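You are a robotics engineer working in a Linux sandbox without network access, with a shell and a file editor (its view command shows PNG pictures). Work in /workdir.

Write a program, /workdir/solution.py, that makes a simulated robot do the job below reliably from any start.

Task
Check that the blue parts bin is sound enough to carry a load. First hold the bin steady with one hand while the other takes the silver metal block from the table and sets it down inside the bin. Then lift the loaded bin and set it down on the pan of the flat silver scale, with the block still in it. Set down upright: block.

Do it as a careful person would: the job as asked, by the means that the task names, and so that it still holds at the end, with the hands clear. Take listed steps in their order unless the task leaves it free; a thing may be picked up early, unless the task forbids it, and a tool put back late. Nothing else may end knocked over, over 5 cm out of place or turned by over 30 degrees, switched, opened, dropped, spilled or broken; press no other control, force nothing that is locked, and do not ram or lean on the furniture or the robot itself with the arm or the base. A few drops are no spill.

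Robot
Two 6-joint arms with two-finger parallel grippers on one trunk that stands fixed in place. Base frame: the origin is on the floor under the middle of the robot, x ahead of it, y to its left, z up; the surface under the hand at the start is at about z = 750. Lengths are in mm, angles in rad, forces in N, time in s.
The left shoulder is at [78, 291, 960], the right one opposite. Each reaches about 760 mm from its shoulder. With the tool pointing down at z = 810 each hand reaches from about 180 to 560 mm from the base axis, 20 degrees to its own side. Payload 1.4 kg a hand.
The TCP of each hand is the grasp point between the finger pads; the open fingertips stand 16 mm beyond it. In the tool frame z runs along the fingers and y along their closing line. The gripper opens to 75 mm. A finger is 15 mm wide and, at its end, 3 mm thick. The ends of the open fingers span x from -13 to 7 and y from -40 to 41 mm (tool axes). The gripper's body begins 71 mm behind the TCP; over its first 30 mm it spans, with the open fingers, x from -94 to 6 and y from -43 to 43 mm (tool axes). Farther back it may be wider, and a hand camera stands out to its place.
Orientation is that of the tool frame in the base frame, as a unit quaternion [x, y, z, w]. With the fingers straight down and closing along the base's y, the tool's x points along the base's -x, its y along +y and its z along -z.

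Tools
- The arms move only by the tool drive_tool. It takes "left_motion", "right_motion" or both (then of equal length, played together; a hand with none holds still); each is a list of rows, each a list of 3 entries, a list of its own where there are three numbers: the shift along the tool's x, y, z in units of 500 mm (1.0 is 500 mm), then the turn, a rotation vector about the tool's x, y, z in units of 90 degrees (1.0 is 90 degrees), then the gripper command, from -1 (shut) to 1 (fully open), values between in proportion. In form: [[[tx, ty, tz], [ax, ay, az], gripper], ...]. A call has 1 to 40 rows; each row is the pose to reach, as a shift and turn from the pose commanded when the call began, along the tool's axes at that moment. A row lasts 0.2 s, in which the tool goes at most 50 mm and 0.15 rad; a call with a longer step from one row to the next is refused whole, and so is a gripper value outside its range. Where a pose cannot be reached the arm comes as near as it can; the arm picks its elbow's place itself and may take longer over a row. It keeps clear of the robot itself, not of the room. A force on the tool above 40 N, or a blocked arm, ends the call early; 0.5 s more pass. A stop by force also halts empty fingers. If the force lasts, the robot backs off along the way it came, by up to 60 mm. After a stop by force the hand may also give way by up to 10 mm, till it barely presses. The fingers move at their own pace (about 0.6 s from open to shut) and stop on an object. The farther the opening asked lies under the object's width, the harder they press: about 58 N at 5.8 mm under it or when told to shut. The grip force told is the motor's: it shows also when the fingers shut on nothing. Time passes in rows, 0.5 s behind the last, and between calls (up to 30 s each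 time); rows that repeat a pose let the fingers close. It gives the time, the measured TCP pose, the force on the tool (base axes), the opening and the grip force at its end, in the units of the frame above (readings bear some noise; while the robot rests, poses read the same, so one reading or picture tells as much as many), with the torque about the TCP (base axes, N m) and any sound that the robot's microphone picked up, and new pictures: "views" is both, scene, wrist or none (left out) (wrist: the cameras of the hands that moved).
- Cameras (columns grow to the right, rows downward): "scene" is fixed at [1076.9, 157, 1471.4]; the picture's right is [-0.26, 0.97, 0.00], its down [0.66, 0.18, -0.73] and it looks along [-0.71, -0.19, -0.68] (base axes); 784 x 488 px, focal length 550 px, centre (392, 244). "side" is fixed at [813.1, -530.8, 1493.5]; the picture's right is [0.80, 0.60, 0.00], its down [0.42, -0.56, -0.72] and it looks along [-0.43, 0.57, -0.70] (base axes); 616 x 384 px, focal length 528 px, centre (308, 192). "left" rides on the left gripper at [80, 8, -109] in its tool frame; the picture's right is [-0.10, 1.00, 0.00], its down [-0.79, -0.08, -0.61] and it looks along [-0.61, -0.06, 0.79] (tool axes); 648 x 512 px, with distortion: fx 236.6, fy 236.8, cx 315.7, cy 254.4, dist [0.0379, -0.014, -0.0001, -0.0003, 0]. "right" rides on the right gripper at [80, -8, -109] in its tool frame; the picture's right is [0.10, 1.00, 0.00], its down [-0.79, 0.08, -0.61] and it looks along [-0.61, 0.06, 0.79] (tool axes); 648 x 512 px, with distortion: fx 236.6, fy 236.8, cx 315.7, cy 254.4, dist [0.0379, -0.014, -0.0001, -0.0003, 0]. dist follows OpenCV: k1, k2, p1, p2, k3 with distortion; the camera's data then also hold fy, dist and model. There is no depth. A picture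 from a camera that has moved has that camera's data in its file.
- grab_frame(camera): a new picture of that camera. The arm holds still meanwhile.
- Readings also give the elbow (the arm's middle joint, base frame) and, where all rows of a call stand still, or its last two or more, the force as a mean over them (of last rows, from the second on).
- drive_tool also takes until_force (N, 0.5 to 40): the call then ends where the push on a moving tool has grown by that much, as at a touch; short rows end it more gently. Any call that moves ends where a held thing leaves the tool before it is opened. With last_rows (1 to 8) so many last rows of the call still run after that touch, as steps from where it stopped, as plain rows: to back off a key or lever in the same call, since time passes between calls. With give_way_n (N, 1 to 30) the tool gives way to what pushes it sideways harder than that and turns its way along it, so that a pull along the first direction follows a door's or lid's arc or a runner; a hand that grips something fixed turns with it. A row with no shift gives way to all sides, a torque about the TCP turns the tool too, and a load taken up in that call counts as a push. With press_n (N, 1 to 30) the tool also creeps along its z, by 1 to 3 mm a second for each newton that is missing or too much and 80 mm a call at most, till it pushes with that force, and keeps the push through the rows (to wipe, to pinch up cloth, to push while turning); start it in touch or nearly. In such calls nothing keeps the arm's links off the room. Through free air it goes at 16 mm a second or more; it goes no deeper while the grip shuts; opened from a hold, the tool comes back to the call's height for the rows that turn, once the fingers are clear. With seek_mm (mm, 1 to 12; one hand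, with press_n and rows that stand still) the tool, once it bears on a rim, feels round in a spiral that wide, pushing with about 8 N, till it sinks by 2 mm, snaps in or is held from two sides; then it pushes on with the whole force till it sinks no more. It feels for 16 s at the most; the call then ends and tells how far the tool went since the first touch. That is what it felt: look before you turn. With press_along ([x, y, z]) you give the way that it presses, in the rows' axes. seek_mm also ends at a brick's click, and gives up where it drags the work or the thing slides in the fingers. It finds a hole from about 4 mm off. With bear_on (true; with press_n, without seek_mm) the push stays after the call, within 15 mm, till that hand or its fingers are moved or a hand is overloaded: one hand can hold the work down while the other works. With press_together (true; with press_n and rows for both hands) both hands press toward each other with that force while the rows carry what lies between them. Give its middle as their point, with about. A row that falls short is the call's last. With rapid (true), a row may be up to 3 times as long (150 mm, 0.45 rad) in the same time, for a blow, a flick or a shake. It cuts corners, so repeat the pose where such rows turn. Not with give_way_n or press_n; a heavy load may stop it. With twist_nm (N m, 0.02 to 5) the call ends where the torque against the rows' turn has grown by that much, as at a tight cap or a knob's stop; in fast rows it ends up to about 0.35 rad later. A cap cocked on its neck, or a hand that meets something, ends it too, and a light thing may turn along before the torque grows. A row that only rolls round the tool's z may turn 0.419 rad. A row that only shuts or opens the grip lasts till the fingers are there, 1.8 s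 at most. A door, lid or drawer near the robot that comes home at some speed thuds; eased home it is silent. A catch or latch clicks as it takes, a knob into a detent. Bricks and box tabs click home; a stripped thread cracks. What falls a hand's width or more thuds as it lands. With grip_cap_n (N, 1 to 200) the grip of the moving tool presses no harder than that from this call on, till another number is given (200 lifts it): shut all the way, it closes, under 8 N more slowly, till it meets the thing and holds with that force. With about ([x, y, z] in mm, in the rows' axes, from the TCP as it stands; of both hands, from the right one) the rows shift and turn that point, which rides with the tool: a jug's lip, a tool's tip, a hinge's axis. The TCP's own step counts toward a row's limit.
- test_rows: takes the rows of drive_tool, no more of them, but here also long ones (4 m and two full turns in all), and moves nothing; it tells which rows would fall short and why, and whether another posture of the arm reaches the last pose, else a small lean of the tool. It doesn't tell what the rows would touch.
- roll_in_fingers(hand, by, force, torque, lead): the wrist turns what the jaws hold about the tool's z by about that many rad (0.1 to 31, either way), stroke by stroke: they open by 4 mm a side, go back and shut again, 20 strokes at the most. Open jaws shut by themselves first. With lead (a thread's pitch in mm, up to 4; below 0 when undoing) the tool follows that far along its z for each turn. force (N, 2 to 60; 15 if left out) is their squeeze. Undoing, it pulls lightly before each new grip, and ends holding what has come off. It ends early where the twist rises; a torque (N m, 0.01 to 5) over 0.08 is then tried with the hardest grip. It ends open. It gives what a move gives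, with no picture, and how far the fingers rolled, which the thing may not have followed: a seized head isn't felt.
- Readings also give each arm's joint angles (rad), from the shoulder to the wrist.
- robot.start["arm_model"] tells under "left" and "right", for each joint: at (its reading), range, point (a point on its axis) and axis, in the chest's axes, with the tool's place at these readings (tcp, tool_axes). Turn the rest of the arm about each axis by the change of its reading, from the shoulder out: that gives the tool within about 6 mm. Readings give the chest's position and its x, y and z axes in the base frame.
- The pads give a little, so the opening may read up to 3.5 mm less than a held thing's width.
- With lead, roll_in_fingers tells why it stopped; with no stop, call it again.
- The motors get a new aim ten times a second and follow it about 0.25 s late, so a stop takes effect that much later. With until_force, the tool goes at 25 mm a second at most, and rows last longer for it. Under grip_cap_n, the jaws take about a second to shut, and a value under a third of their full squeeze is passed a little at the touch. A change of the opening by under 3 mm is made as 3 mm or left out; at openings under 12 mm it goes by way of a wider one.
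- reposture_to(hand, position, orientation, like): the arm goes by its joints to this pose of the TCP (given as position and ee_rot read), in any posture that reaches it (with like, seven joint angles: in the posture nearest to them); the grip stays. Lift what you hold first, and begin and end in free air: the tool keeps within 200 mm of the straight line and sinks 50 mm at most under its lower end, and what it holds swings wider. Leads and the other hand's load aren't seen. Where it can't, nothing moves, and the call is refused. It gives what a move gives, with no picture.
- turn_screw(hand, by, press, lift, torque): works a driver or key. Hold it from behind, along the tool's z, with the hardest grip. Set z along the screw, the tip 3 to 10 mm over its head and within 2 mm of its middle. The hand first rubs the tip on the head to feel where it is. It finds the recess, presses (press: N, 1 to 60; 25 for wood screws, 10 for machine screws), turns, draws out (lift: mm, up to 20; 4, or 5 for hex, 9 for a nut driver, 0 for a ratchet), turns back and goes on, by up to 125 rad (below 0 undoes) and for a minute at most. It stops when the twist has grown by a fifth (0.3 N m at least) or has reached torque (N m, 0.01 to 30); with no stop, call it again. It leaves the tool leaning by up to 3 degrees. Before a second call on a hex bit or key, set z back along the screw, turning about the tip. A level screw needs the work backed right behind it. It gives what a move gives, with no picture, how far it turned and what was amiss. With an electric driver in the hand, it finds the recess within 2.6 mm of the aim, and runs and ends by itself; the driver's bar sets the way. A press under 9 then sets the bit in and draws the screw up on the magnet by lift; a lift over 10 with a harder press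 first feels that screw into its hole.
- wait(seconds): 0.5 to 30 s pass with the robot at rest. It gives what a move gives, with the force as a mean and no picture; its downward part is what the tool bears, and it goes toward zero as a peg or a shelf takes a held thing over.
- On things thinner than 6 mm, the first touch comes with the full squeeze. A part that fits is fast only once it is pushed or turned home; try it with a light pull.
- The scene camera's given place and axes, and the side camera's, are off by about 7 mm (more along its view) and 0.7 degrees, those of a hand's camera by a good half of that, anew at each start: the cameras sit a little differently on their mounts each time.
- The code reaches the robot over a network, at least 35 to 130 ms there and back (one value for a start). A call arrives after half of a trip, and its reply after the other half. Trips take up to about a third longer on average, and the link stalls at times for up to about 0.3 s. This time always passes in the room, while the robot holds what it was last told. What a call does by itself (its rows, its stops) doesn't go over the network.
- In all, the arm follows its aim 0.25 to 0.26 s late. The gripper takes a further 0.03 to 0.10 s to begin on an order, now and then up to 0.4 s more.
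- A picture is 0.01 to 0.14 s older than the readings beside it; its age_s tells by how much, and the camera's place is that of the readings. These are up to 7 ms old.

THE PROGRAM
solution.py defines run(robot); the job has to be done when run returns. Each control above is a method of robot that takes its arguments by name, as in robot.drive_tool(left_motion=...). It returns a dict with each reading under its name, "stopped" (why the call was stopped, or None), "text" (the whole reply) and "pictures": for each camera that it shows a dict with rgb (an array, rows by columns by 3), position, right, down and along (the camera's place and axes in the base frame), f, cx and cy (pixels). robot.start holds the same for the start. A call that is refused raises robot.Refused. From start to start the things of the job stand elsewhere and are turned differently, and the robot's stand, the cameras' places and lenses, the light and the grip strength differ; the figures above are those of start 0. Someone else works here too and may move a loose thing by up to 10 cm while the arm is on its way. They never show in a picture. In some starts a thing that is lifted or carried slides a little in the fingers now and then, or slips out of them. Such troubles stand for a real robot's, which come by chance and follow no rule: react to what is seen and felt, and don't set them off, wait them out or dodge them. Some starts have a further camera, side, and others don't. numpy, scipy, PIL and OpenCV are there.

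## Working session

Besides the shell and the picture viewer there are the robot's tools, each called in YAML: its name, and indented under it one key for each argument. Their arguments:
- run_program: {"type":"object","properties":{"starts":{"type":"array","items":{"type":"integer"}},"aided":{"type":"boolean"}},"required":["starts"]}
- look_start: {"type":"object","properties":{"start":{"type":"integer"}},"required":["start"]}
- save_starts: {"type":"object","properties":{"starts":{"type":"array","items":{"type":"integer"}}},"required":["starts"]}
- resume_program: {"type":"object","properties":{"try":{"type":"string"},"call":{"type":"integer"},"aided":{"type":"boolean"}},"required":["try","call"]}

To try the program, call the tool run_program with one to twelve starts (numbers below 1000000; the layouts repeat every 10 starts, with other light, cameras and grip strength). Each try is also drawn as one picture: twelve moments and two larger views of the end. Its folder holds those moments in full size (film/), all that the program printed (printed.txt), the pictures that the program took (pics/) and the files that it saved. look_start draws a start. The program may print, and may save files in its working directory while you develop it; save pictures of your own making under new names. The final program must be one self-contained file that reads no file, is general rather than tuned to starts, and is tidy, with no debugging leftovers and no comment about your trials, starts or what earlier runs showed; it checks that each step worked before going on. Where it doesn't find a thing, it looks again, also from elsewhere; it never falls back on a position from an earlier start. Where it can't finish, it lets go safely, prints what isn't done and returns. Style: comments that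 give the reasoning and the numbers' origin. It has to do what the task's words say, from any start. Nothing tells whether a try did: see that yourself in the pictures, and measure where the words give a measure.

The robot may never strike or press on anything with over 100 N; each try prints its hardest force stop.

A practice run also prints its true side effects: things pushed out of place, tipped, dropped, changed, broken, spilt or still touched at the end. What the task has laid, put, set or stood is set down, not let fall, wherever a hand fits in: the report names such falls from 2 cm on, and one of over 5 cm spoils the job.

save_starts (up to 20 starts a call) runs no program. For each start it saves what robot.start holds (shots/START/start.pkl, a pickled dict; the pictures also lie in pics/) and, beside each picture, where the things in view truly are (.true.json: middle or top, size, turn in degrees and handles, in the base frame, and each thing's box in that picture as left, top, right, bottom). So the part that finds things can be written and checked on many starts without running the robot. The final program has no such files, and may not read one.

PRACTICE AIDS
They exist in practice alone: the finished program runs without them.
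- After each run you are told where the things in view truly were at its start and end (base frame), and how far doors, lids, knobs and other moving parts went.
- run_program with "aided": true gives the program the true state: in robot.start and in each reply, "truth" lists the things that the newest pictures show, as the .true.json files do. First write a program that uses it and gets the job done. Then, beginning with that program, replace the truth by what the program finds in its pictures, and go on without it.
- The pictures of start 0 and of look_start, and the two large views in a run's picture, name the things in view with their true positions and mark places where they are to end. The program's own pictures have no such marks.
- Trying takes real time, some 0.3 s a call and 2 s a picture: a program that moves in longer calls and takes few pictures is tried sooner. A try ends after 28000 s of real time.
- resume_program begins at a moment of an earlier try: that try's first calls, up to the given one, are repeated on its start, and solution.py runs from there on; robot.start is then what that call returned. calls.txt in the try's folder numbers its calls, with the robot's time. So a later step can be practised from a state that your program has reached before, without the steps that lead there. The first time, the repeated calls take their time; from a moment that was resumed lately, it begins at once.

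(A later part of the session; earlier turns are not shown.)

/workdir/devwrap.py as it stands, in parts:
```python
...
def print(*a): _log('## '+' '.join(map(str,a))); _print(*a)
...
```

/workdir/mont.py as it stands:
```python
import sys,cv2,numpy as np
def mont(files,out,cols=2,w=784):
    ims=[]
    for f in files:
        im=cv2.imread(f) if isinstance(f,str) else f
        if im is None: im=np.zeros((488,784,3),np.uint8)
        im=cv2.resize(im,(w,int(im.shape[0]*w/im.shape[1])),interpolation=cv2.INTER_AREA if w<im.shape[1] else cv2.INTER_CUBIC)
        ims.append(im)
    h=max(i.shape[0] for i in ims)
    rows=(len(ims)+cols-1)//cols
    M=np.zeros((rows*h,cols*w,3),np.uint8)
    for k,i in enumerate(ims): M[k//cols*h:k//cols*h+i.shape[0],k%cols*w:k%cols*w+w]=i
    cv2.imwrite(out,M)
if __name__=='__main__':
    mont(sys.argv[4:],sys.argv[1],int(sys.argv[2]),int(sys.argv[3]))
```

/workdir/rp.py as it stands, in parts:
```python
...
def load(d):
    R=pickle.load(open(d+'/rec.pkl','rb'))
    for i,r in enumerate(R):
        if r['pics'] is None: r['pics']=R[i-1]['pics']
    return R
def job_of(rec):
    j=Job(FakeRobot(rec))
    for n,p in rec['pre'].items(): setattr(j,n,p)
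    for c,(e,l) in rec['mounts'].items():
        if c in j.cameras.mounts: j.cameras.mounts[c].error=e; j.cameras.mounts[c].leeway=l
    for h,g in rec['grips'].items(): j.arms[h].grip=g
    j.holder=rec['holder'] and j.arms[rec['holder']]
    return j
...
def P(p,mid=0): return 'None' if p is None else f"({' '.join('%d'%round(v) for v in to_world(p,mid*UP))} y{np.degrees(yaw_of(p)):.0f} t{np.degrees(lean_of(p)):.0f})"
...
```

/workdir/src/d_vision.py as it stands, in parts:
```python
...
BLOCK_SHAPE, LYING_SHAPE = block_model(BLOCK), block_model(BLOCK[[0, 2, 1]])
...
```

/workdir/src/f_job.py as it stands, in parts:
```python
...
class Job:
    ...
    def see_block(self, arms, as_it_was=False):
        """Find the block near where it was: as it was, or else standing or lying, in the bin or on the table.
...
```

run_program:
  starts: [40,41,42,43,44,45,46,47,48,49]
  aided: true

```text
start 40: the program ran to its end; ended at 108 s after 103 calls; force stops 0; side effects: none; picture: runs/020_start40/film.png
truly, at the start (base frame, mm): blue parts bin middle [491.0, -40.0, 812.0], turned -103.0 degrees; short test block middle [273.0, -115.0, 787.0], turned 56.0 degrees; cover bin top [491.0, -40.0, 754.0], turned -103.0 degrees; parts scale pan top [677.0, 143.0, 768.0], turned -135.0 degrees; usb stick middle [316.0, -340.0, 754.0], turned -65.0 degrees; speed dial middle [488.0, -350.0, 804.0], turned to 70.0 degrees (shut 0.0, open 70.0); probe button middle [517.0, -319.0, 798.0], slid to -0.0 (shut 0.0, open 3.0); down button middle [538.0, -293.0, 798.0], slid to -0.0 (shut 0.0, open 3.0); power switch middle [573.0, -264.0, 798.0], turned to 20.0 degrees (shut 0.0, open 20.0); cycle button middle [539.0, -337.0, 798.0], slid to -0.0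 (shut 0.0, open 3.0); up button middle [560.0, -312.0, 798.0], slid to -0.0 (shut 0.0, open 3.0); jog box middle [558.0, -330.0, 773.0], turned -129.0 degrees; emergency stop middle [534.0, -387.0, 815.0], slid to 0.0 (shut 0.0, open 7.0); parts scale tare button middle [565.0, 177.0, 769.0], slid to -0.0 (shut 0.0, open 2.0); parts scale middle [665.0, 156.0, 759.0], turned -135.0 degrees
truly, at the end (base frame, mm): blue parts bin middle [678.0, 133.0, 830.0], turned -47.0 degrees; short test block middle [712.0, 163.0, 809.0], turned 121.0 degrees; cover bin top [678.0, 133.0, 772.0], turned -47.0 degrees; parts scale pan top [677.0, 143.0, 768.0], turned -135.0 degrees; usb stick middle [316.0, -340.0, 754.0], turned -65.0 degrees; speed dial middle [488.0, -350.0, 804.0], turned to 70.0 degrees (shut 0.0, open 70.0); probe button middle [517.0, -319.0, 798.0], slid to -0.0 (shut 0.0, open 3.0); emergency stop middle [534.0, -387.0, 815.0], slid to 0.0 (shut 0.0, open 7.0); down button middle [538.0, -293.0, 798.0], slid to -0.0 (shut 0.0, open 3.0); cycle button middle [539.0, -337.0, 798.0], slid to -0.0 (shut 0.0, open 3.0); up button middle [560.0, -312.0, 798.0], slid to -0.0 (shut 0.0, open 3.0); jog box middle [558.0, -330.0, 773.0], turned -129.0 degrees; power switch middle [573.0, -264.0, 798.0], turned to 20.0 degrees (shut 0.0, open 20.0); parts scale tare button middle [565.0, 177.0, 769.0], slid to -0.0 (shut 0.0, open 2.0); parts scale middle [665.0, 156.0, 759.0], turned -135.0 degrees
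truly, parts that move: speed dial turns from 0 (shut) to 70 (open) degrees: 70 at the start, 70 to 70 on the way, 70 at the end; probe button slides from 0 (shut) to 3 (open) mm: -0 at the start, -0 to -0 on the way, -0 at the end; down button slides from 0 (shut) to 3 (open) mm: -0 at the start, -0 to -0 on the way, -0 at the end; power switch turns from 0 (shut) to 20 (open) degrees: 20 at the start, 20 to 20 on the way, 20 at the end; cycle button slides from 0 (shut) to 3 (open) mm: -0 at the start, -0 to -0 on the way, -0 at the end; up button slides from 0 (shut) to 3 (open) mm: -0 at the start, -0 to -0 on the way, -0 at the end; emergency stop slides from 0 (shut) to 7 (open) mm: 0 at the start, 0 to 0 on the way, 0 at the end; parts scale tare button slides from 0 (shut) to 2 (open) mm: -0 at the start, -0 to -0 on the way, -0 at the end
Done: the bin stands on the scale's pan with the block upright in it.

start 41: the program ran to its end; ended at 316 s after 227 calls; force stops 0; side effects: none; picture: runs/020_start41/film.png
truly, at the start (base frame, mm): blue parts bin middle [523.0, 33.0, 812.0], turned 21.0 degrees; short test block middle [269.0, -54.0, 787.0], turned -87.0 degrees; cover bin top [523.0, 33.0, 754.0], turned 21.0 degrees; parts scale pan top [677.0, 214.0, 768.0], turned -135.0 degrees; usb stick middle [316.0, -269.0, 754.0], turned -65.0 degrees; speed dial middle [488.0, -279.0, 804.0], turned to 70.0 degrees (shut 0.0, open 70.0); probe button middle [517.0, -248.0, 798.0], slid to -0.0 (shut 0.0, open 3.0); down button middle [538.0, -223.0, 798.0], slid to -0.0 (shut 0.0, open 3.0); power switch middle [573.0, -193.0, 798.0], turned to 20.0 degrees (shut 0.0, open 20.0); cycle button middle [539.0, -266.0, 798.0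], slid to -0.0 (shut 0.0, open 3.0); up button middle [560.0, -241.0, 798.0], slid to -0.0 (shut 0.0, open 3.0); jog box middle [558.0, -259.0, 773.0], turned -129.0 degrees; parts scale tare button middle [565.0, 248.0, 769.0], slid to -0.0 (shut 0.0, open 2.0); emergency stop middle [534.0, -317.0, 815.0], slid to 0.0 (shut 0.0, open 7.0); parts scale middle [665.0, 226.0, 759.0], turned -135.0 degrees
truly, at the end (base frame, mm): blue parts bin middle [695.0, 223.0, 830.0], turned 21.0 degrees; short test block middle [717.0, 155.0, 809.0], turned 22.0 degrees; cover bin top [695.0, 223.0, 772.0], turned 21.0 degrees; parts scale pan top [677.0, 214.0, 768.0], turned -135.0 degrees; speed dial middle [488.0, -279.0, 804.0], turned to 70.0 degrees (shut 0.0, open 70.0); usb stick middle [316.0, -269.0, 754.0], turned -65.0 degrees; emergency stop middle [534.0, -317.0, 815.0], slid to 0.0 (shut 0.0, open 7.0); probe button middle [517.0, -248.0, 798.0], slid to -0.0 (shut 0.0, open 3.0); cycle button middle [539.0, -266.0, 798.0], slid to -0.0 (shut 0.0, open 3.0); down button middle [538.0, -223.0, 798.0], slid to -0.0 (shut 0.0, open 3.0); up button middle [560.0, -241.0, 798.0], slid to -0.0 (shut 0.0, open 3.0); jog box middle [558.0, -259.0, 773.0], turned -129.0 degrees; parts scale tare button middle [565.0, 248.0, 769.0], slid to -0.0 (shut 0.0, open 2.0); power switch middle [573.0, -193.0, 798.0], turned to 20.0 degrees (shut 0.0, open 20.0); parts scale middle [665.0, 226.0, 759.0], turned -135.0 degrees
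truly, parts that move: speed dial turns from 0 (shut) to 70 (open) degrees: 70 at the start, 70 to 70 on the way, 70 at the end; probe button slides from 0 (shut) to 3 (open) mm: -0 at the start, -0 to -0 on the way, -0 at the end; down button slides from 0 (shut) to 3 (open) mm: -0 at the start, -0 to -0 on the way, -0 at the end; power switch turns from 0 (shut) to 20 (open) degrees: 20 at the start, 20 to 20 on the way, 20 at the end; cycle button slides from 0 (shut) to 3 (open) mm: -0 at the start, -0 to -0 on the way, -0 at the end; up button slides from 0 (shut) to 3 (open) mm: -0 at the start, -0 to -0 on the way, -0 at the end; parts scale tare button slides from 0 (shut) to 2 (open) mm: -0 at the start, -0 to -0 on the way, -0 at the end; emergency stop slides from 0 (shut) to 7 (open) mm: 0 at the start, 0 to 0 on the way, 0 at the end
Trouble: it slipped out of the right hand.
Trouble: it slipped out of the right hand.
Trouble: it slipped out of the right hand.
Done: the bin stands on the scale's pan with the block upright in it.

start 42: the program ran to its end; ended at 343 s after 284 calls; force stops 0; side effects: none; picture: runs/020_start42/film.png
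truly, at the start (base frame, mm): blue parts bin middle [557.0, -27.0, 812.0], turned 28.0 degrees; short test block middle [474.0, -175.0, 787.0], turned -11.0 degrees; cover bin top [557.0, -27.0, 754.0], turned 28.0 degrees; parts scale pan top [713.0, 107.0, 768.0], turned -135.0 degrees; parts scale tare button middle [600.0, 142.0, 769.0], slid to -0.0 (shut 0.0, open 2.0); usb stick middle [352.0, -375.0, 754.0], turned -65.0 degrees; speed dial middle [523.0, -385.0, 804.0], turned to 70.0 degrees (shut 0.0, open 70.0); probe button middle [552.0, -354.0, 798.0], slid to -0.0 (shut 0.0, open 3.0); down button middle [573.0, -329.0, 798.0], slid to -0.0 (shut 0.0, open 3.0); power switch middle [608.0, -300.0, 798.0], turned to 20.0 degrees (shut 0.0, open 20.0); cycle button middle [575.0, -373.0, 798.0], slid to -0.0 (shut 0.0, open 3.0); up button middle [595.0, -347.0, 798.0], slid to -0.0 (shut 0.0, open 3.0); parts scale middle [700.0, 120.0, 759.0], turned -135.0 degrees; jog box middle [593.0, -366.0, 773.0], turned -129.0 degrees; emergency stop middle [569.0, -423.0, 815.0], slid to 0.0 (shut 0.0, open 7.0)
truly, at the end (base frame, mm): blue parts bin middle [721.0, 94.0, 830.0], turned 123.0 degrees; short test block middle [765.0, 112.0, 809.0], turned 107.0 degrees; cover bin top [721.0, 94.0, 772.0], turned 123.0 degrees; parts scale pan top [713.0, 108.0, 768.0], turned -135.0 degrees; usb stick middle [352.0, -375.0, 754.0], turned -65.0 degrees; speed dial middle [523.0, -385.0, 804.0], turned to 70.0 degrees (shut 0.0, open 70.0); probe button middle [552.0, -354.0, 798.0], slid to -0.0 (shut 0.0, open 3.0); down button middle [573.0, -329.0, 798.0], slid to -0.0 (shut 0.0, open 3.0); emergency stop middle [569.0, -423.0, 815.0], slid to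 0.0 (shut 0.0, open 7.0); cycle button middle [575.0, -373.0, 798.0], slid to -0.0 (shut 0.0, open 3.0); up button middle [595.0, -347.0, 798.0], slid to -0.0 (shut 0.0, open 3.0); power switch middle [608.0, -300.0, 798.0], turned to 20.0 degrees (shut 0.0, open 20.0); jog box middle [593.0, -366.0, 773.0], turned -129.0 degrees; parts scale tare button middle [601.0, 143.0, 769.0], slid to -0.0 (shut 0.0, open 2.0)
truly, parts that move: parts scale tare button slides from 0 (shut) to 2 (open) mm: -0 at the start, -0 to -0 on the way, -0 at the end; speed dial turns from 0 (shut) to 70 (open) degrees: 70 at the start, 70 to 70 on the way, 70 at the end; probe button slides from 0 (shut) to 3 (open) mm: -0 at the start, -0 to -0 on the way, -0 at the end; down button slides from 0 (shut) to 3 (open) mm: -0 at the start, -0 to -0 on the way, -0 at the end; power switch turns from 0 (shut) to 20 (open) degrees: 20 at the start, 20 to 20 on the way, 20 at the end; cycle button slides from 0 (shut) to 3 (open) mm: -0 at the start, -0 to -0 on the way, -0 at the end; up button slides from 0 (shut) to 3 (open) mm: -0 at the start, -0 to -0 on the way, -0 at the end; emergency stop slides from 0 (shut) to 7 (open) mm: 0 at the start, 0 to 0 on the way, 0 at the end
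Trouble: the block is not where it was.
Trouble: it slipped out of the right hand.
Done: the bin stands on the scale's pan with the block upright in it.

start 43: the program ran to its end; ended at 143 s after 113 calls; force stops 0; side effects: none; picture: runs/020_start43/film.png
truly, at the start (base frame, mm): blue parts bin middle [413.0, -61.0, 812.0], turned -160.0 degrees; short test block middle [228.0, -272.0, 787.0], turned 118.0 degrees; cover bin top [413.0, -61.0, 754.0], turned -160.0 degrees; parts scale pan top [677.0, 72.0, 768.0], turned -135.0 degrees; usb stick middle [316.0, -411.0, 754.0], turned -65.0 degrees; speed dial middle [488.0, -421.0, 804.0], turned to 70.0 degrees (shut 0.0, open 70.0); probe button middle [517.0, -390.0, 798.0], slid to -0.0 (shut 0.0, open 3.0); down button middle [538.0, -364.0, 798.0], slid to -0.0 (shut 0.0, open 3.0); power switch middle [573.0, -335.0, 798.0], turned to 20.0 degrees (shut 0.0, open 20.0); cycle button middle [539.0, -408.0, 798.0], slid to -0.0 (shut 0.0, open 3.0); up button middle [560.0, -382.0, 798.0], slid to -0.0 (shut 0.0, open 3.0); jog box middle [558.0, -401.0, 773.0], turned -129.0 degrees; emergency stop middle [534.0, -458.0, 815.0], slid to 0.0 (shut 0.0, open 7.0); parts scale tare button middle [565.0, 107.0, 769.0], slid to -0.0 (shut 0.0, open 2.0); parts scale middle [665.0, 85.0, 759.0], turned -135.0 degrees
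truly, at the end (base frame, mm): blue parts bin middle [673.0, 80.0, 830.0], turned -169.0 degrees; short test block middle [682.0, 59.0, 809.0], turned -170.0 degrees; cover bin top [673.0, 80.0, 772.0], turned -169.0 degrees; parts scale pan top [677.0, 72.0, 768.0], turned -135.0 degrees; usb stick middle [316.0, -411.0, 754.0], turned -65.0 degrees; speed dial middle [488.0, -421.0, 804.0], turned to 70.0 degrees (shut 0.0, open 70.0); probe button middle [517.0, -390.0, 798.0], slid to -0.0 (shut 0.0, open 3.0); down button middle [538.0, -364.0, 798.0], slid to -0.0 (shut 0.0, open 3.0); cycle button middle [539.0, -408.0, 798.0], slid to -0.0 (shut 0.0, open 3.0); up button middle [560.0, -382.0, 798.0], slid to -0.0 (shut 0.0, open 3.0); power switch middle [573.0, -335.0, 798.0], turned to 20.0 degrees (shut 0.0, open 20.0); emergency stop middle [534.0, -458.0, 815.0], slid to 0.0 (shut 0.0, open 7.0); jog box middle [558.0, -401.0, 773.0], turned -129.0 degrees; parts scale tare button middle [565.0, 107.0, 769.0], slid to -0.0 (shut 0.0, open 2.0)
truly, parts that move: speed dial turns from 0 (shut) to 70 (open) degrees: 70 at the start, 70 to 70 on the way, 70 at the end; probe button slides from 0 (shut) to 3 (open) mm: -0 at the start, -0 to -0 on the way, -0 at the end; down button slides from 0 (shut) to 3 (open) mm: -0 at the start, -0 to -0 on the way, -0 at the end; power switch turns from 0 (shut) to 20 (open) degrees: 20 at the start, 20 to 20 on the way, 20 at the end; cycle button slides from 0 (shut) to 3 (open) mm: -0 at the start, -0 to -0 on the way, -0 at the end; up button slides from 0 (shut) to 3 (open) mm: -0 at the start, -0 to -0 on the way, -0 at the end; emergency stop slides from 0 (shut) to 7 (open) mm: 0 at the start, 0 to 0 on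 the way, 0 at the end; parts scale tare button slides from 0 (shut) to 2 (open) mm: -0 at the start, -0 to -0 on the way, -0 at the end
Done: the bin stands on the scale's pan with the block upright in it.

start 44: the program ran to its end; ended at 128 s after 111 calls; force stops 0; side effects: none; picture: runs/020_start44/film.png
truly, at the start (base frame, mm): blue parts bin middle [491.0, -57.0, 812.0], turned 77.0 degrees; short test block middle [359.0, -187.0, 787.0], turned -56.0 degrees; cover bin top [491.0, -57.0, 754.0], turned 77.0 degrees; parts scale pan top [677.0, 143.0, 768.0], turned -135.0 degrees; usb stick middle [316.0, -340.0, 754.0], turned -65.0 degrees; speed dial middle [488.0, -350.0, 804.0], turned to 70.0 degrees (shut 0.0, open 70.0); probe button middle [517.0, -319.0, 798.0], slid to -0.0 (shut 0.0, open 3.0); down button middle [538.0, -293.0, 798.0], slid to -0.0 (shut 0.0, open 3.0); power switch middle [573.0, -264.0, 798.0], turned to 20.0 degrees (shut 0.0, open 20.0); cycle button middle [539.0, -337.0, 798.0], slid to -0.0 (shut 0.0, open 3.0); up button middle [560.0, -312.0, 798.0], slid to -0.0 (shut 0.0, open 3.0); jog box middle [558.0, -330.0, 773.0], turned -129.0 degrees; emergency stop middle [534.0, -387.0, 815.0], slid to 0.0 (shut 0.0, open 7.0); parts scale tare button middle [565.0, 177.0, 769.0], slid to -0.0 (shut 0.0, open 2.0)
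truly, at the end (base frame, mm): blue parts bin middle [677.0, 139.0, 830.0], turned 137.0 degrees; short test block middle [709.0, 144.0, 809.0], turned 107.0 degrees; cover bin top [677.0, 139.0, 772.0], turned 137.0 degrees; parts scale pan top [677.0, 143.0, 768.0], turned -135.0 degrees; speed dial middle [488.0, -350.0, 804.0], turned to 70.0 degrees (shut 0.0, open 70.0); usb stick middle [316.0, -340.0, 754.0], turned -65.0 degrees; probe button middle [517.0, -319.0, 798.0], slid to -0.0 (shut 0.0, open 3.0); emergency stop middle [534.0, -387.0, 815.0], slid to 0.0 (shut 0.0, open 7.0); down button middle [538.0, -293.0, 798.0], slid to -0.0 (shut 0.0, open 3.0); cycle button middle [539.0, -337.0, 798.0], slid to -0.0 (shut 0.0, open 3.0); up button middle [560.0, -312.0, 798.0], slid to -0.0 (shut 0.0, open 3.0); jog box middle [558.0, -330.0, 773.0], turned -129.0 degrees; power switch middle [573.0, -264.0, 798.0], turned to 20.0 degrees (shut 0.0, open 20.0); parts scale tare button middle [565.0, 177.0, 769.0], slid to -0.0 (shut 0.0, open 2.0); parts scale middle [665.0, 156.0, 759.0], turned -135.0 degrees
truly, parts that move: speed dial turns from 0 (shut) to 70 (open) degrees: 70 at the start, 70 to 70 on the way, 70 at the end; probe button slides from 0 (shut) to 3 (open) mm: -0 at the start, -0 to -0 on the way, -0 at the end; down button slides from 0 (shut) to 3 (open) mm: -0 at the start, -0 to -0 on the way, -0 at the end; power switch turns from 0 (shut) to 20 (open) degrees: 20 at the start, 20 to 20 on the way, 20 at the end; cycle button slides from 0 (shut) to 3 (open) mm: -0 at the start, -0 to -0 on the way, -0 at the end; up button slides from 0 (shut) to 3 (open) mm: -0 at the start, -0 to -0 on the way, -0 at the end; emergency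 stop slides from 0 (shut) to 7 (open) mm: 0 at the start, 0 to 0 on the way, 0 at the end; parts scale tare button slides from 0 (shut) to 2 (open) mm: -0 at the start, -0 to -0 on the way, -0 at the end
Done: the bin stands on the scale's pan with the block upright in it.

start 45: the program ran to its end; ended at 111 s after 110 calls; force stops 0; side effects: none; picture: runs/020_start45/film.png
truly, at the start (base frame, mm): blue parts bin middle [438.0, -13.0, 812.0], turned -115.0 degrees; short test block middle [259.0, -96.0, 787.0], turned -86.0 degrees; cover bin top [438.0, -13.0, 754.0], turned -115.0 degrees; parts scale pan top [677.0, 143.0, 768.0], turned -135.0 degrees; usb stick middle [316.0, -340.0, 754.0], turned -65.0 degrees; parts scale tare button middle [565.0, 177.0, 769.0], slid to -0.0 (shut 0.0, open 2.0); down button middle [538.0, -293.0, 798.0], slid to -0.0 (shut 0.0, open 3.0); probe button middle [517.0, -319.0, 798.0], slid to -0.0 (shut 0.0, open 3.0); speed dial middle [488.0, -350.0, 804.0], turned to 70.0 degrees (shut 0.0, open 70.0); power switch middle [573.0, -264.0, 798.0], turned to 20.0 degrees (shut 0.0, open 20.0); up button middle [560.0, -312.0, 798.0], slid to -0.0 (shut 0.0, open 3.0); cycle button middle [539.0, -337.0, 798.0], slid to -0.0 (shut 0.0, open 3.0); jog box middle [558.0, -330.0, 773.0], turned -129.0 degrees; emergency stop middle [534.0, -387.0, 815.0], slid to 0.0 (shut 0.0, open 7.0); parts scale middle [665.0, 156.0, 759.0], turned -135.0 degrees
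truly, at the end (base frame, mm): blue parts bin middle [686.0, 135.0, 830.0], turned -46.0 degrees; short test block middle [728.0, 155.0, 809.0], turned -46.0 degrees; cover bin top [686.0, 135.0, 772.0], turned -46.0 degrees; parts scale pan top [677.0, 143.0, 768.0], turned -135.0 degrees; speed dial middle [488.0, -350.0, 804.0], turned to 70.0 degrees (shut 0.0, open 70.0); usb stick middle [316.0, -340.0, 754.0], turned -65.0 degrees; probe button middle [517.0, -319.0, 798.0], slid to -0.0 (shut 0.0, open 3.0); emergency stop middle [534.0, -387.0, 815.0], slid to 0.0 (shut 0.0, open 7.0); down button middle [538.0, -293.0, 798.0], slid to -0.0 (shut 0.0, open 3.0); cycle button middle [539.0, -337.0, 798.0], slid to -0.0 (shut 0.0, open 3.0); up button middle [560.0, -312.0, 798.0], slid to -0.0 (shut 0.0, open 3.0); jog box middle [558.0, -330.0, 773.0], turned -129.0 degrees; power switch middle [573.0, -264.0, 798.0], turned to 20.0 degrees (shut 0.0, open 20.0); parts scale tare button middle [565.0, 177.0, 769.0], slid to -0.0 (shut 0.0, open 2.0); parts scale middle [665.0, 156.0, 759.0], turned -135.0 degrees
truly, parts that move: parts scale tare button slides from 0 (shut) to 2 (open) mm: -0 at the start, -0 to -0 on the way, -0 at the end; down button slides from 0 (shut) to 3 (open) mm: -0 at the start, -0 to -0 on the way, -0 at the end; probe button slides from 0 (shut) to 3 (open) mm: -0 at the start, -0 to -0 on the way, -0 at the end; speed dial turns from 0 (shut) to 70 (open) degrees: 70 at the start, 70 to 70 on the way, 70 at the end; power switch turns from 0 (shut) to 20 (open) degrees: 20 at the start, 20 to 20 on the way, 20 at the end; up button slides from 0 (shut) to 3 (open) mm: -0 at the start, -0 to -0 on the way, -0 at the end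; cycle button slides from 0 (shut) to 3 (open) mm: -0 at the start, -0 to -0 on the way, -0 at the end; emergency stop slides from 0 (shut) to 7 (open) mm: 0 at the start, 0 to 0 on the way, 0 at the end
Done: the bin stands on the scale's pan with the block upright in it.

start 46: the program ran to its end; ended at 138 s after 121 calls; force stops 0; side effects: none; picture: runs/020_start46/film.png
truly, at the start (base frame, mm): blue parts bin middle [467.0, 5.0, 812.0], turned 36.0 degrees; short test block middle [269.0, -102.0, 787.0], turned -166.0 degrees; cover bin top [467.0, 5.0, 754.0], turned 36.0 degrees; parts scale pan top [677.0, 143.0, 768.0], turned -135.0 degrees; usb stick middle [316.0, -340.0, 754.0], turned -65.0 degrees; down button middle [538.0, -293.0, 798.0], slid to -0.0 (shut 0.0, open 3.0); probe button middle [517.0, -319.0, 798.0], slid to -0.0 (shut 0.0, open 3.0); speed dial middle [488.0, -350.0, 804.0], turned to 70.0 degrees (shut 0.0, open 70.0); parts scale tare button middle [565.0, 178.0, 769.0], slid to -0.0 (shut 0.0, open 2.0); power switch middle [573.0, -264.0, 798.0], turned to 20.0 degrees (shut 0.0, open 20.0); up button middle [560.0, -311.0, 798.0], slid to -0.0 (shut 0.0, open 3.0); cycle button middle [539.0, -337.0, 798.0], slid to -0.0 (shut 0.0, open 3.0); jog box middle [558.0, -330.0, 773.0], turned -129.0 degrees; emergency stop middle [534.0, -387.0, 815.0], slid to 0.0 (shut 0.0, open 7.0); parts scale middle [665.0, 156.0, 759.0], turned -135.0 degrees
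truly, at the end (base frame, mm): blue parts bin middle [682.0, 139.0, 830.0], turned 138.0 degrees; short test block middle [723.0, 165.0, 809.0], turned -146.0 degrees; usb stick middle [316.0, -340.0, 754.0], turned -65.0 degrees; speed dial middle [488.0, -350.0, 804.0], turned to 70.0 degrees (shut 0.0, open 70.0); probe button middle [517.0, -319.0, 798.0], slid to -0.0 (shut 0.0, open 3.0); emergency stop middle [534.0, -387.0, 815.0], slid to 0.0 (shut 0.0, open 7.0); down button middle [538.0, -293.0, 798.0], slid to -0.0 (shut 0.0, open 3.0); cycle button middle [539.0, -337.0, 798.0], slid to -0.0 (shut 0.0, open 3.0); up button middle [560.0, -311.0, 798.0], slid to -0.0 (shut 0.0, open 3.0); jog box middle [558.0, -330.0, 773.0], turned -129.0 degrees; power switch middle [573.0, -264.0, 798.0], turned to 20.0 degrees (shut 0.0, open 20.0); parts scale tare button middle [565.0, 178.0, 769.0], slid to -0.0 (shut 0.0, open 2.0); parts scale middle [665.0, 156.0, 759.0], turned -135.0 degrees
truly, parts that move: down button slides from 0 (shut) to 3 (open) mm: -0 at the start, -0 to -0 on the way, -0 at the end; probe button slides from 0 (shut) to 3 (open) mm: -0 at the start, -0 to -0 on the way, -0 at the end; speed dial turns from 0 (shut) to 70 (open) degrees: 70 at the start, 70 to 70 on the way, 70 at the end; parts scale tare button slides from 0 (shut) to 2 (open) mm: -0 at the start, -0 to -0 on the way, -0 at the end; power switch turns from 0 (shut) to 20 (open) degrees: 20 at the start, 20 to 20 on the way, 20 at the end; up button slides from 0 (shut) to 3 (open) mm: -0 at the start, -0 to -0 on the way, -0 at the end; cycle button slides from 0 (shut) to 3 (open) mm: -0 at the start, -0 to -0 on the way, -0 at the end; emergency stop slides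 from 0 (shut) to 7 (open) mm: 0 at the start, 0 to 0 on the way, 0 at the end
Done: the bin stands on the scale's pan with the block upright in it.

start 47: the program ran to its end; ended at 220 s after 184 calls; force stops 0; side effects: none; picture: runs/020_start47/film.png
truly, at the start (base frame, mm): blue parts bin middle [440.0, -71.0, 812.0], turned -97.0 degrees; short test block middle [486.0, -202.0, 787.0], turned 49.0 degrees; cover bin top [440.0, -71.0, 754.0], turned -97.0 degrees; parts scale pan top [578.0, 180.0, 768.0], turned -90.0 degrees; parts scale tare button middle [474.0, 125.0, 769.0], slid to -0.0 (shut 0.0, open 2.0); parts scale middle [560.0, 180.0, 759.0], turned -90.0 degrees; usb stick middle [664.0, -417.0, 754.0], turned -20.0 degrees
truly, at the end (base frame, mm): blue parts bin middle [580.0, 182.0, 830.0], turned -145.0 degrees; short test block middle [579.0, 158.0, 809.0], turned 80.0 degrees; cover bin top [580.0, 182.0, 772.0], turned -145.0 degrees; parts scale pan top [578.0, 180.0, 768.0], turned -90.0 degrees; parts scale tare button middle [474.0, 125.0, 769.0], slid to -0.0 (shut 0.0, open 2.0); parts scale middle [560.0, 180.0, 759.0], turned -90.0 degrees; usb stick middle [664.0, -417.0, 754.0], turned -20.0 degrees
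truly, parts that move: parts scale tare button slides from 0 (shut) to 2 (open) mm: -0 at the start, -0 to -0 on the way, -0 at the end; power switch turns from 0 (shut) to 20 (open) degrees: 20 at the start, 20 to 20 on the way, 20 at the end; down button slides from 0 (shut) to 3 (open) mm: -0 at the start, -0 to -0 on the way, -0 at the end; speed dial turns from 0 (shut) to 70 (open) degrees: 70 at the start, 70 to 70 on the way, 70 at the end; probe button slides from 0 (shut) to 3 (open) mm: -0 at the start, -0 to -0 on the way, -0 at the end; cycle button slides from 0 (shut) to 3 (open) mm: -0 at the start, -0 to -0 on the way, -0 at the end; up button slides from 0 (shut) to 3 (open) mm: -0 at the start, -0 to -0 on the way, -0 at the end; emergency stop slides from 0 (shut) to 7 (open) mm: 0 at the start, 0 to 0 on the way, 0 at the end
Trouble: it slipped out of the right hand.
Done: the bin stands on the scale's pan with the block upright in it.

start 48: the program ran to its end; ended at 128 s after 124 calls; force stops 0; side effects: none; picture: runs/020_start48/film.png
truly, at the start (base frame, mm): blue parts bin middle [445.0, -28.0, 812.0], turned -158.0 degrees; short test block middle [316.0, -151.0, 787.0], turned -83.0 degrees; cover bin top [445.0, -28.0, 754.0], turned -158.0 degrees; parts scale pan top [713.0, 107.0, 768.0], turned -135.0 degrees; usb stick middle [352.0, -375.0, 754.0], turned -65.0 degrees; speed dial middle [523.0, -385.0, 804.0], turned to 70.0 degrees (shut 0.0, open 70.0); probe button middle [552.0, -354.0, 798.0], slid to -0.0 (shut 0.0, open 3.0); down button middle [573.0, -329.0, 798.0], slid to -0.0 (shut 0.0, open 3.0); power switch middle [608.0, -300.0, 798.0], turned to 20.0 degrees (shut 0.0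, open 20.0); cycle button middle [575.0, -373.0, 798.0], slid to -0.0 (shut 0.0, open 3.0); up button middle [595.0, -347.0, 798.0], slid to -0.0 (shut 0.0, open 3.0); emergency stop middle [569.0, -423.0, 815.0], slid to 0.0 (shut 0.0, open 7.0); jog box middle [593.0, -366.0, 773.0], turned -129.0 degrees; parts scale tare button middle [600.0, 142.0, 769.0], slid to -0.0 (shut 0.0, open 2.0)
truly, at the end (base frame, mm): blue parts bin middle [722.0, 108.0, 830.0], turned -160.0 degrees; short test block middle [750.0, 95.0, 809.0], turned -161.0 degrees; cover bin top [722.0, 108.0, 772.0], turned -160.0 degrees; parts scale pan top [713.0, 107.0, 768.0], turned -135.0 degrees; usb stick middle [352.0, -375.0, 754.0], turned -65.0 degrees; speed dial middle [523.0, -385.0, 804.0], turned to 70.0 degrees (shut 0.0, open 70.0); probe button middle [552.0, -354.0, 798.0], slid to -0.0 (shut 0.0, open 3.0); down button middle [573.0, -329.0, 798.0], slid to -0.0 (shut 0.0, open 3.0); cycle button middle [575.0, -373.0, 798.0], slid to -0.0 (shut 0.0, open 3.0); emergency stop middle [569.0, -423.0, 815.0], slid to 0.0 (shut 0.0, open 7.0); up button middle [595.0, -347.0, 798.0], slid to -0.0 (shut 0.0, open 3.0); power switch middle [608.0, -300.0, 798.0], turned to 20.0 degrees (shut 0.0, open 20.0); jog box middle [593.0, -366.0, 773.0], turned -129.0 degrees; parts scale tare button middle [600.0, 142.0, 769.0], slid to -0.0 (shut 0.0, open 2.0)
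truly, parts that move: speed dial turns from 0 (shut) to 70 (open) degrees: 70 at the start, 70 to 70 on the way, 70 at the end; probe button slides from 0 (shut) to 3 (open) mm: -0 at the start, -0 to -0 on the way, -0 at the end; down button slides from 0 (shut) to 3 (open) mm: -0 at the start, -0 to -0 on the way, -0 at the end; power switch turns from 0 (shut) to 20 (open) degrees: 20 at the start, 20 to 20 on the way, 20 at the end; cycle button slides from 0 (shut) to 3 (open) mm: -0 at the start, -0 to -0 on the way, -0 at the end; up button slides from 0 (shut) to 3 (open) mm: -0 at the start, -0 to -0 on the way, -0 at the end; emergency stop slides from 0 (shut) to 7 (open) mm: 0 at the start, 0 to 0 on the way, 0 at the end; parts scale tare button slides from 0 (shut) to 2 (open) mm: -0 at the start, -0 to -0 on the way, -0 at the end
Done: the bin stands on the scale's pan with the block upright in it.

start 49: the program ran to its end; ended at 543 s after 339 calls; force stops 0; side effects: blue parts bin was let fall 2 cm into its place; picture: runs/020_start49/film.png
truly, at the start (base frame, mm): blue parts bin middle [474.0, 4.0, 812.0], turned -132.0 degrees; short test block middle [313.0, -159.0, 787.0], turned -174.0 degrees; cover bin top [474.0, 4.0, 754.0], turned -132.0 degrees; parts scale pan top [677.0, 143.0, 768.0], turned -135.0 degrees; usb stick middle [316.0, -340.0, 754.0], turned -65.0 degrees; speed dial middle [488.0, -350.0, 804.0], turned to 70.0 degrees (shut 0.0, open 70.0); probe button middle [517.0, -319.0, 798.0], slid to -0.0 (shut 0.0, open 3.0); down button middle [538.0, -293.0, 798.0], slid to -0.0 (shut 0.0, open 3.0); parts scale tare button middle [565.0, 178.0, 769.0], slid to -0.0 (shut 0.0, open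 2.0); power switch middle [573.0, -264.0, 798.0], turned to 20.0 degrees (shut 0.0, open 20.0); cycle button middle [539.0, -337.0, 798.0], slid to -0.0 (shut 0.0, open 3.0); up button middle [560.0, -311.0, 798.0], slid to -0.0 (shut 0.0, open 3.0); jog box middle [558.0, -330.0, 773.0], turned -129.0 degrees; emergency stop middle [534.0, -387.0, 815.0], slid to 0.0 (shut 0.0, open 7.0); parts scale middle [665.0, 156.0, 759.0], turned -135.0 degrees
truly, at the end (base frame, mm): blue parts bin middle [519.0, 53.0, 821.0], turned -127.0 degrees; short test block middle [555.0, 2.0, 798.0], turned 142.0 degrees; cover bin top [523.0, 58.0, 763.0], turned -127.0 degrees; parts scale pan top [677.0, 143.0, 768.0], turned -135.0 degrees; usb stick middle [316.0, -340.0, 754.0], turned -65.0 degrees; speed dial middle [488.0, -350.0, 804.0], turned to 70.0 degrees (shut 0.0, open 70.0); probe button middle [517.0, -319.0, 798.0], slid to -0.0 (shut 0.0, open 3.0); emergency stop middle [534.0, -387.0, 815.0], slid to 0.0 (shut 0.0, open 7.0); down button middle [538.0, -293.0, 798.0], slid to -0.0 (shut 0.0, open 3.0); cycle button middle [539.0, -337.0, 798.0], slid to -0.0 (shut 0.0, open 3.0); up button middle [560.0, -311.0, 798.0], slid to -0.0 (shut 0.0, open 3.0); jog box middle [558.0, -330.0, 773.0], turned -129.0 degrees; power switch middle [573.0, -264.0, 798.0], turned to 20.0 degrees (shut 0.0, open 20.0); parts scale tare button middle [565.0, 178.0, 769.0], slid to -0.0 (shut 0.0, open 2.0)
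truly, parts that move: speed dial turns from 0 (shut) to 70 (open) degrees: 70 at the start, 70 to 70 on the way, 70 at the end; probe button slides from 0 (shut) to 3 (open) mm: -0 at the start, -0 to -0 on the way, -0 at the end; down button slides from 0 (shut) to 3 (open) mm: -0 at the start, -0 to -0 on the way, -0 at the end; parts scale tare button slides from 0 (shut) to 2 (open) mm: -0 at the start, -0 to -0 on the way, -0 at the end; power switch turns from 0 (shut) to 20 (open) degrees: 20 at the start, 20 to 20 on the way, 20 at the end; cycle button slides from 0 (shut) to 3 (open) mm: -0 at the start, -0 to -0 on the way, -0 at the end; up button slides from 0 (shut) to 3 (open) mm: -0 at the start, -0 to -0 on the way, -0 at the end; emergency stop slides from 0 (shut) to 7 (open) mm: 0 at the start, 0 to 0 on the way, 0 at the end
Trouble: the block is out of sight.
Trouble: it slipped out of the left hand.
Trouble: the scale is not where it was.
Trouble: it slipped out of the left hand.
Trouble: the block is out of reach or sight in the bin.
Trouble: the block is out of reach or sight in the bin.
Trouble: the block is out of reach or sight in the bin.
Trouble: the block is out of reach or sight in the bin.
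Trouble: the block is out of reach or sight in the bin.
Trouble: the block is out of reach or sight in the bin.
Not done: the block does not stand in the bin, and the loaded bin is not on the scale's pan.
```

```bash
cd /workdir; grep -v "see_scale inf" runs/020_start49/log.txt | cut -c1-150 | head -52
```

```text
0 0s see_bin 1.95 (473 8 813 y-133 t0) [474 4 812 y-132 t0] sc si le[1,0,-4,-2,-3,2] ri[-7,-1,-2,-1,1,-2]
0 0s see_scale 1.81 (676 144 768 y-135 t0) [677 143 768 y-135 t0] sc si le
0 0s see_block 1.51 (311 -155 787 y5 t0) [313 -159 787 y-174 t0] sc si le[2,-1,-4,-2,-4,2] ri[-6,-3,1,-1,1,-1]
5 15s see_bin 1.72 (473 8 812 y-133 t0) [474 4 812 y-132 t0] sc si le[-8,-2,4,-3,-3,1]
9 19s see_bin 1.28 (473 8 812 y-133 t0) [474 4 812 y-132 t0] sc si le[-9,-4,10,-3,-2,1]
12 25s take bin left open 2.8 grip [ 73.5 -33.5  99.9] 57
15 25s see_bin 1.36 (475 8 813 y-133 t0) [476 4 813 y-132 t0] sc si ri[-10,2,-4,2,2,-1]
19 30s see_block 1.07 (310 -154 787 y6 t0) [313 -159 787 y-174 t0] si ri[-6,-1,-4,2,2,0]
23 33s see_block 0.62 (308 -151 787 y5 t0) [313 -159 787 y-174 t0] ri[-6,-2,-2,0,3,0]
25 38s take block right open 35.7 grip [ 2.2  0.3 27.6] 35
28 42s watch_block 0.48 (310 -151 937 y6 t0) [314 -160 935 y-175 t1] grip [ 0.3 -0.8 26. ] 34
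30 47s watch_block 0.73 (505 -24 936 y-43 t1) [508 -33 929 y137 t2] grip [-0.7  0.3 25.5] 33
30 47s watch_rim 0.79 (505 -28 930 y-43 t1) [508 -33 929 y137 t2]
34 54s set_down (507 -22 791 y-43 t0) held (510 -19 792 y-43 t1) F [2.5, 0.8, 3.4]
41 64s see_bin 1.36 (476 8 813 y-133 t0) [478 5 813 y-133 t0] sc si ri[-8,0,-10,3,2,0]
41 64s see_block 0.99 (597 98 792 y-61 t0) [514 -25 792 y138 t0] sc si
52 79s see_block 0.00 None [514 -25 791 y138 t0] 
## Trouble: the block is out of sight.
57 82s see_bin 1.78 (481 22 812 y-133 t0) [478 5 812 y-133 t0] si le[2,16,5,0,-4,2] ri[0,5,2,2,3,0]
57 82s see_scale 1.37 (682 158 768 y-136 t0) [677 143 768 y-135 t0] si le
57 82s see_block 0.93 (517 -9 791 y-42 t0) [514 -25 791 y138 t0] si le[6,13,7,0,-4,1]
61 89s see_block 1.11 (517 -8 791 y-43 t0) [514 -25 791 y138 t0] si le[5,9,7,-1,-3,1]
65 92s see_block 1.07 (517 -8 792 y-43 t0) [514 -25 791 y138 t0] si le[5,9,6,-2,-2,1]
67 99s take block left open 35.7 grip [-3.2  0.4 26.3] 35
  STOP stopped in row 8 (left hand): the held thing left the tool; the commanded pose is now the measured one
## Trouble: it slipped out of the left hand.
75 107s see_bin 1.77 (480 21 812 y-133 t0) [478 5 812 y-133 t0] si le[2,14,5,0,-4,2] ri[-1,6,0,2,3,0]
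75 107s see_scale 1.36 (681 158 768 y-136 t0) [677 143 768 y-135 t0] si le
75 107s see_block 0.96 (497 5 791 y-43 t0) [495 -11 791 y137 t0] si le[5,12,6,0,-4,1]
75 107s find_top known True (497 5 791 y-43 t0) [495 -11 791 y137 t0]
79 115s see_bin 1.34 (481 22 813 y-133 t0) [478 5 812 y-133 t0] si le[-4,10,4,-3,-3,1]
83 118s see_bin 1.06 (480 22 812 y-133 t0) [478 5 812 y-133 t0] si le[-4,9,9,-3,-2,1]
87 126s take bin left open 2.8 grip [ 73.1 -41.3 101.8] 58
90 126s see_bin 1.13 (483 21 813 y-133 t0) [480 5 813 y-133 t0] si ri[-1,10,-3,2,3,0]
94 130s see_block 1.02 (501 6 792 y-42 t0) [497 -11 792 y137 t0] si ri[0,4,-7,-1,3,0]
98 132s see_block 1.15 (501 5 792 y-43 t0) [498 -11 792 y137 t0] si ri[1,5,-7,-2,3,0]
101 140s take block right open 35.7 grip [ 0.8 -1.8 20.7] 35
104 145s watch_block 0.69 (500 3 937 y-43 t1) [496 -11 934 y137 t1] grip [-0.2 -1.1 19.1] 35
107 147s watch_block 0.69 (515 -10 942 y-43 t1) [510 -22 939 y136 t0] grip [-0.4 -0.9 19.2] 35
107 147s watch_rim 0.82 (512 -6 938 y-43 t1) [510 -22 939 y136 t0]
111 154s set_down (515 -9 791 y-43 t0) held (516 -11 789 y-43 t0) F [-4.3, -1.2, 3.9]
117 163s see_bin 1.04 (484 21 813 y-133 t0) [481 6 813 y-133 t0] si ri[-3,11,-9,3,2,0]
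117 163s see_scale 0.84 (671 109 768 y-135 t0) [677 143 768 y-135 t0] sc
117 163s see_block 0.59 (510 -54 791 y-45 t0) [515 -27 792 y136 t0] sc
118 173s look_at True right [514.7  -9.4 787.5] [0. 0. 1.]
121 173s see_block 1.11 (518 -12 791 y-45 t0) [515 -27 792 y136 t0] si ri[3,10,0,0,3,-1]
134 188s watch_bin 0.78 (480 19 861 y-134 t2) [481 3 859 y-134 t2] blk [514 -30 838 y135 t2]
134 188s see_scale 0.77 (663 109 768 y-135 t0) [677 143 768 y-135 t0] sc
142 193s watch_bin 0.82 (548 3 865 y-140 t0) [548 -12 863 y-139 t0] blk [579 -49 842 y130 t0]
142 193s see_scale 0.77 (682 157 768 y-136 t0) [677 143 768 y-135 t0] si
149 197s watch_bin 0.77 (598 30 862 y-148 t3) [595 16 861 y-148 t3] blk [620 -23 837 y121 t3]
149 197s see_scale 0.54 (681 158 768 y-136 t0) [677 143 768 y-135 t0] si
```

View /workdir/runs/020_start49/film.png

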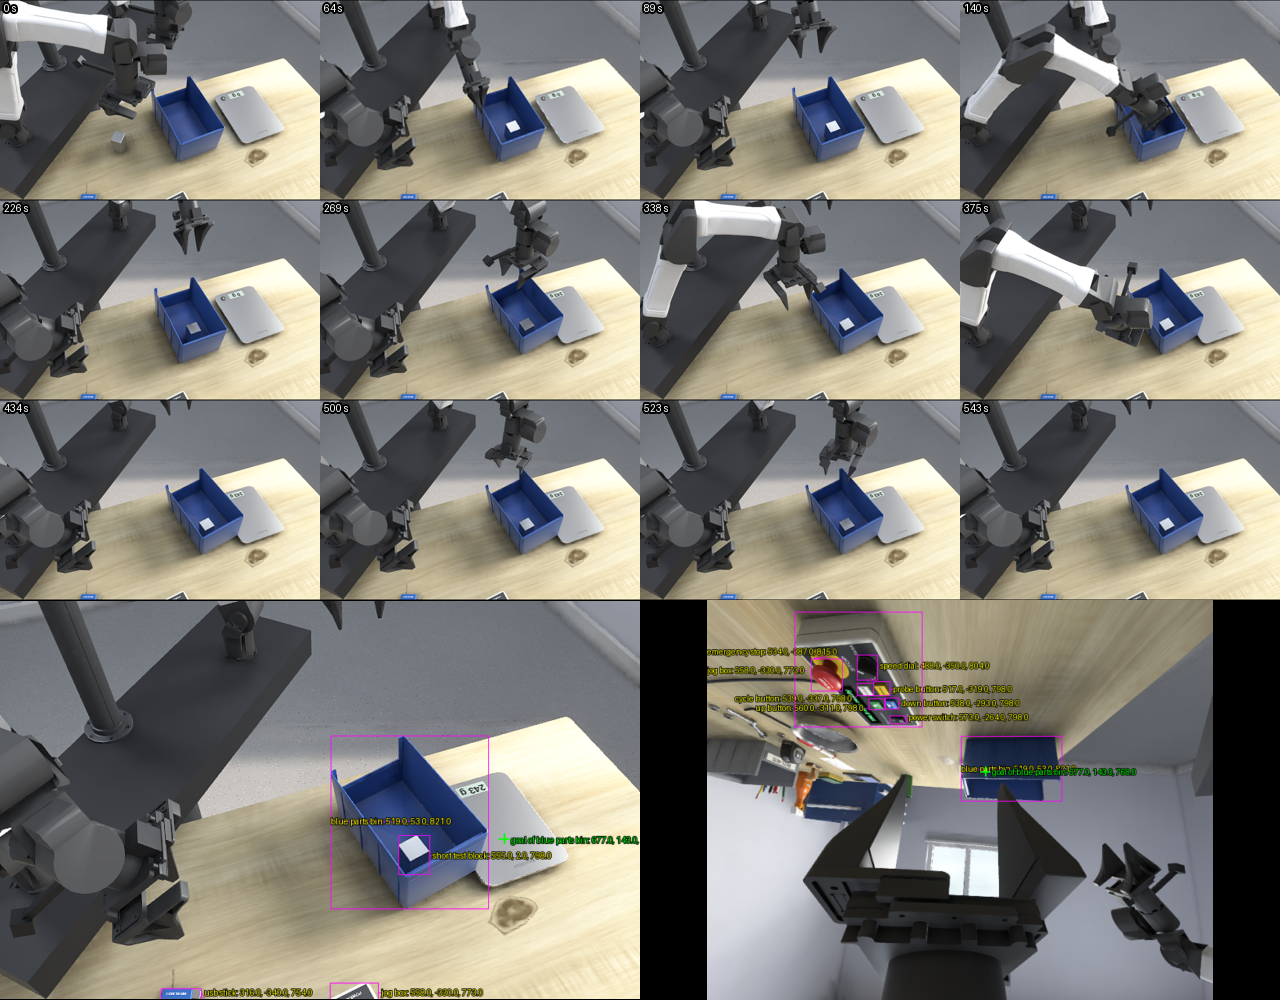

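```bash
cd /workdir; export OMP_NUM_THREADS=1 OPENBLAS_NUM_THREADS=1; cat > t39.py <<'E'
import rp
from rp import *
R=load('runs/020_start49'); r=[r for r in R if r['n']==41 and r['name']=='see_block'][0]; j=job_of(r)
E=lambda e:np.r_[e[:3],np.degrees(e[3:])]
print({c:(E(m.error),m.leeway[0]) for c,m in j.cameras.mounts.items()})
_s=search; _fit=fit
def s2(*a,**k):
    m=_s(*a,**k); print('search',a[0] is BLOCK_SHAPE,[(round(x,2),P(p)) for x,p in m]); return m
def f2(things,views,*a):
    print(' before',P(things[0][1]),[(v.camera,E(v.error)) for v in views])
    for n in range(1,7):
        o=_fit(things,[copy(v) for v in views],(10,7,5,3,2,2)[:n]); print('  ',P(o[0][0]),o[1]*100)
    o=_fit(things,views,*a); print(' after',[(v.camera,E(v.error)) for v in views]); return o
rp.search=s2; rp.fit=f2
f=j.see_block(j.free_arms); print(f.score,P(f.pose))
E
python3 t39.py;  grep -v "see_scale inf" runs/020_start49/log.txt | cut -c1-150 | sed -n 53,76p
```

```text
{'scene': (array([ 2.9, -1.3, -1. , -0.4, -0.3, -0.1]), np.float64(1.5)), 'side': (array([-0.8,  1.6, -1.6,  0.1, -0.1, -0.2]), np.float64(1.5)), 'left': (array([-8.9, -4.1,  9.7, -3.3, -2. ,  0.6]), np.float64(5.343906651323154)), 'right': (array([ -7.9,   0. , -10.2,   2.6,   2.2,  -0.4]), np.float64(4.5))}
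search True [(np.float64(0.41), '(567 -256 788 y-33 t0)'), (np.float64(0.0), '(561 -262 788 y-43 t0)'), (np.float64(0.0), '(543 -262 788 y-43 t0)')]
search True [(np.float64(0.56), '(512 -22 792 y37 t0)'), (np.float64(0.68), '(512 -22 792 y-43 t0)'), (np.float64(0.0), '(488 -46 792 y-43 t0)')]
 before (512 -22 792 y-43 t0) [('scene', array([-564.1,  294.4,   -1. ,   -0.6,    0.1,  -80.1])), ('side', array([-0.8,  1.6, -1.6,  0.1, -0.1, -0.2]))]
   (666 138 792 y6 t0) [[60.6 74.3]]
   (605 98 792 y-34 t0) [[ 4.1 19.8]]
   (594 95 792 y-59 t0) [[ 8.3 18.5]]
   (599 98 792 y-59 t0) [[12.1  8.9]]
   (597 101 792 y-52 t0) [[16.1 13.3]]
   (597 98 792 y-61 t0) [[ 7.7 10.7]]
 after [('scene', array([ 0.9, -6.5, -5.6, -1.6, -0.1,  0.2])), ('side', array([ 0.8,  6.1, -1.9,  0.6, -0.3, -0.6]))]
search False [(np.float64(0.0), '(615 -262 768 y37 t0)'), (np.float64(0.55), '(621 -262 768 y47 t0)'), (np.float64(0.2), '(597 -262 768 y37 t0)')]
 before (621 -262 768 y47 t0) [('side', array([-0.8,  1.6, -1.6,  0.1, -0.1, -0.2]))]
   (622 -262 768 y50 t0) [[40.4]]
   (622 -263 768 y50 t0) [[46.1]]
   (623 -263 768 y50 t0) [[44.7]]
   (623 -263 768 y50 t0) [[45.8]]
   (623 -263 768 y50 t0) [[45.7]]
   (623 -263 768 y50 t0) [[45.5]]
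 after [('side', array([-0.8,  1.6, -1.5,  0. , -0.1, -0.3]))]
search False [(np.float64(0.32), '(560 -28 772 y-43 t0)'), (np.float64(0.0), '(554 -34 772 y-43 t0)'), (np.float64(0.0), '(536 -52 772 y-43 t0)')]
0.9907262204327856 (597 98 792 y-61 t0)
## Trouble: the scale is not where it was.
163 212s set_down (484 21 750 y-133 t0) held (490 16 751 y-134 t2) F [-1.9, 1.1, 1.9]
170 219s see_bin 1.76 (486 18 812 y-134 t0) [484 4 812 y-134 t0] si le[1,13,4,-1,-4,2] ri[-2,0,3,2,3,0]
170 219s see_scale 1.39 (681 156 768 y-136 t0) [677 143 768 y-135 t0] si le
170 219s see_block 0.81 (520 -15 791 y-47 t0) [519 -30 791 y136 t0] si le[4,11,6,0,-4,1]
174 226s see_bin 1.36 (487 19 813 y-134 t0) [484 4 812 y-134 t0] si le[-1,11,7,-2,-3,1]
178 229s see_bin 1.00 (487 20 812 y-134 t0) [484 4 812 y-134 t0] si le[-2,8,10,-3,-3,2]
181 236s take bin left open 2.8 grip [-71.7 -21.3 102.3] 58
184 236s see_bin 1.05 (487 22 812 y-135 t0) [485 5 812 y-134 t0] si ri[-2,0,4,2,3,0]
192 243s watch_bin 0.74 (483 23 857 y-135 t1) [484 6 858 y-134 t1] blk [519 -27 836 y135 t1]
192 243s see_scale 0.79 (682 157 768 y-136 t0) [677 143 768 y-135 t0] si
  STOP(rep) stopped (left hand): the held thing left the tool; the commanded pose is now the measured one
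## Trouble: it slipped out of the left hand.
205 253s see_bin 1.62 (512 68 812 y-128 t0) [519 53 821 y-127 t7] si le[3,6,-3,-1,-2,1] ri[-5,-6,6,2,4,0]
205 253s see_scale 1.05 (672 157 768 y-129 t0) [677 143 768 y-135 t0] si le
205 253s see_block 0.66 (437 96 772 y-46 t90) [555 2 798 y142 t7] le[5,6,-1,-2,-3,2]
206 259s look_at True left [424.2 108.8 772. ] [-0.5  0.5  0.7]
209 259s see_block 0.00 None [555 2 798 y142 t7] 
210 263s look_at False right [424.2 108.8 772. ] [-0.5  0.5  0.7]
211 269s look_at True left [449.4  83.1 772. ] [ 0.5 -0.5  0.7]
214 269s see_block 0.00 None [555 2 798 y142 t7] 
216 280s look_at True right [449.4  83.1 772. ] [ 0.5 -0.5  0.7]
219 280s see_block 0.00 None [555 2 798 y142 t7] 
220 286s find_top known False (437 96 772 y-46 t90) [555 2 798 y142 t7]
```

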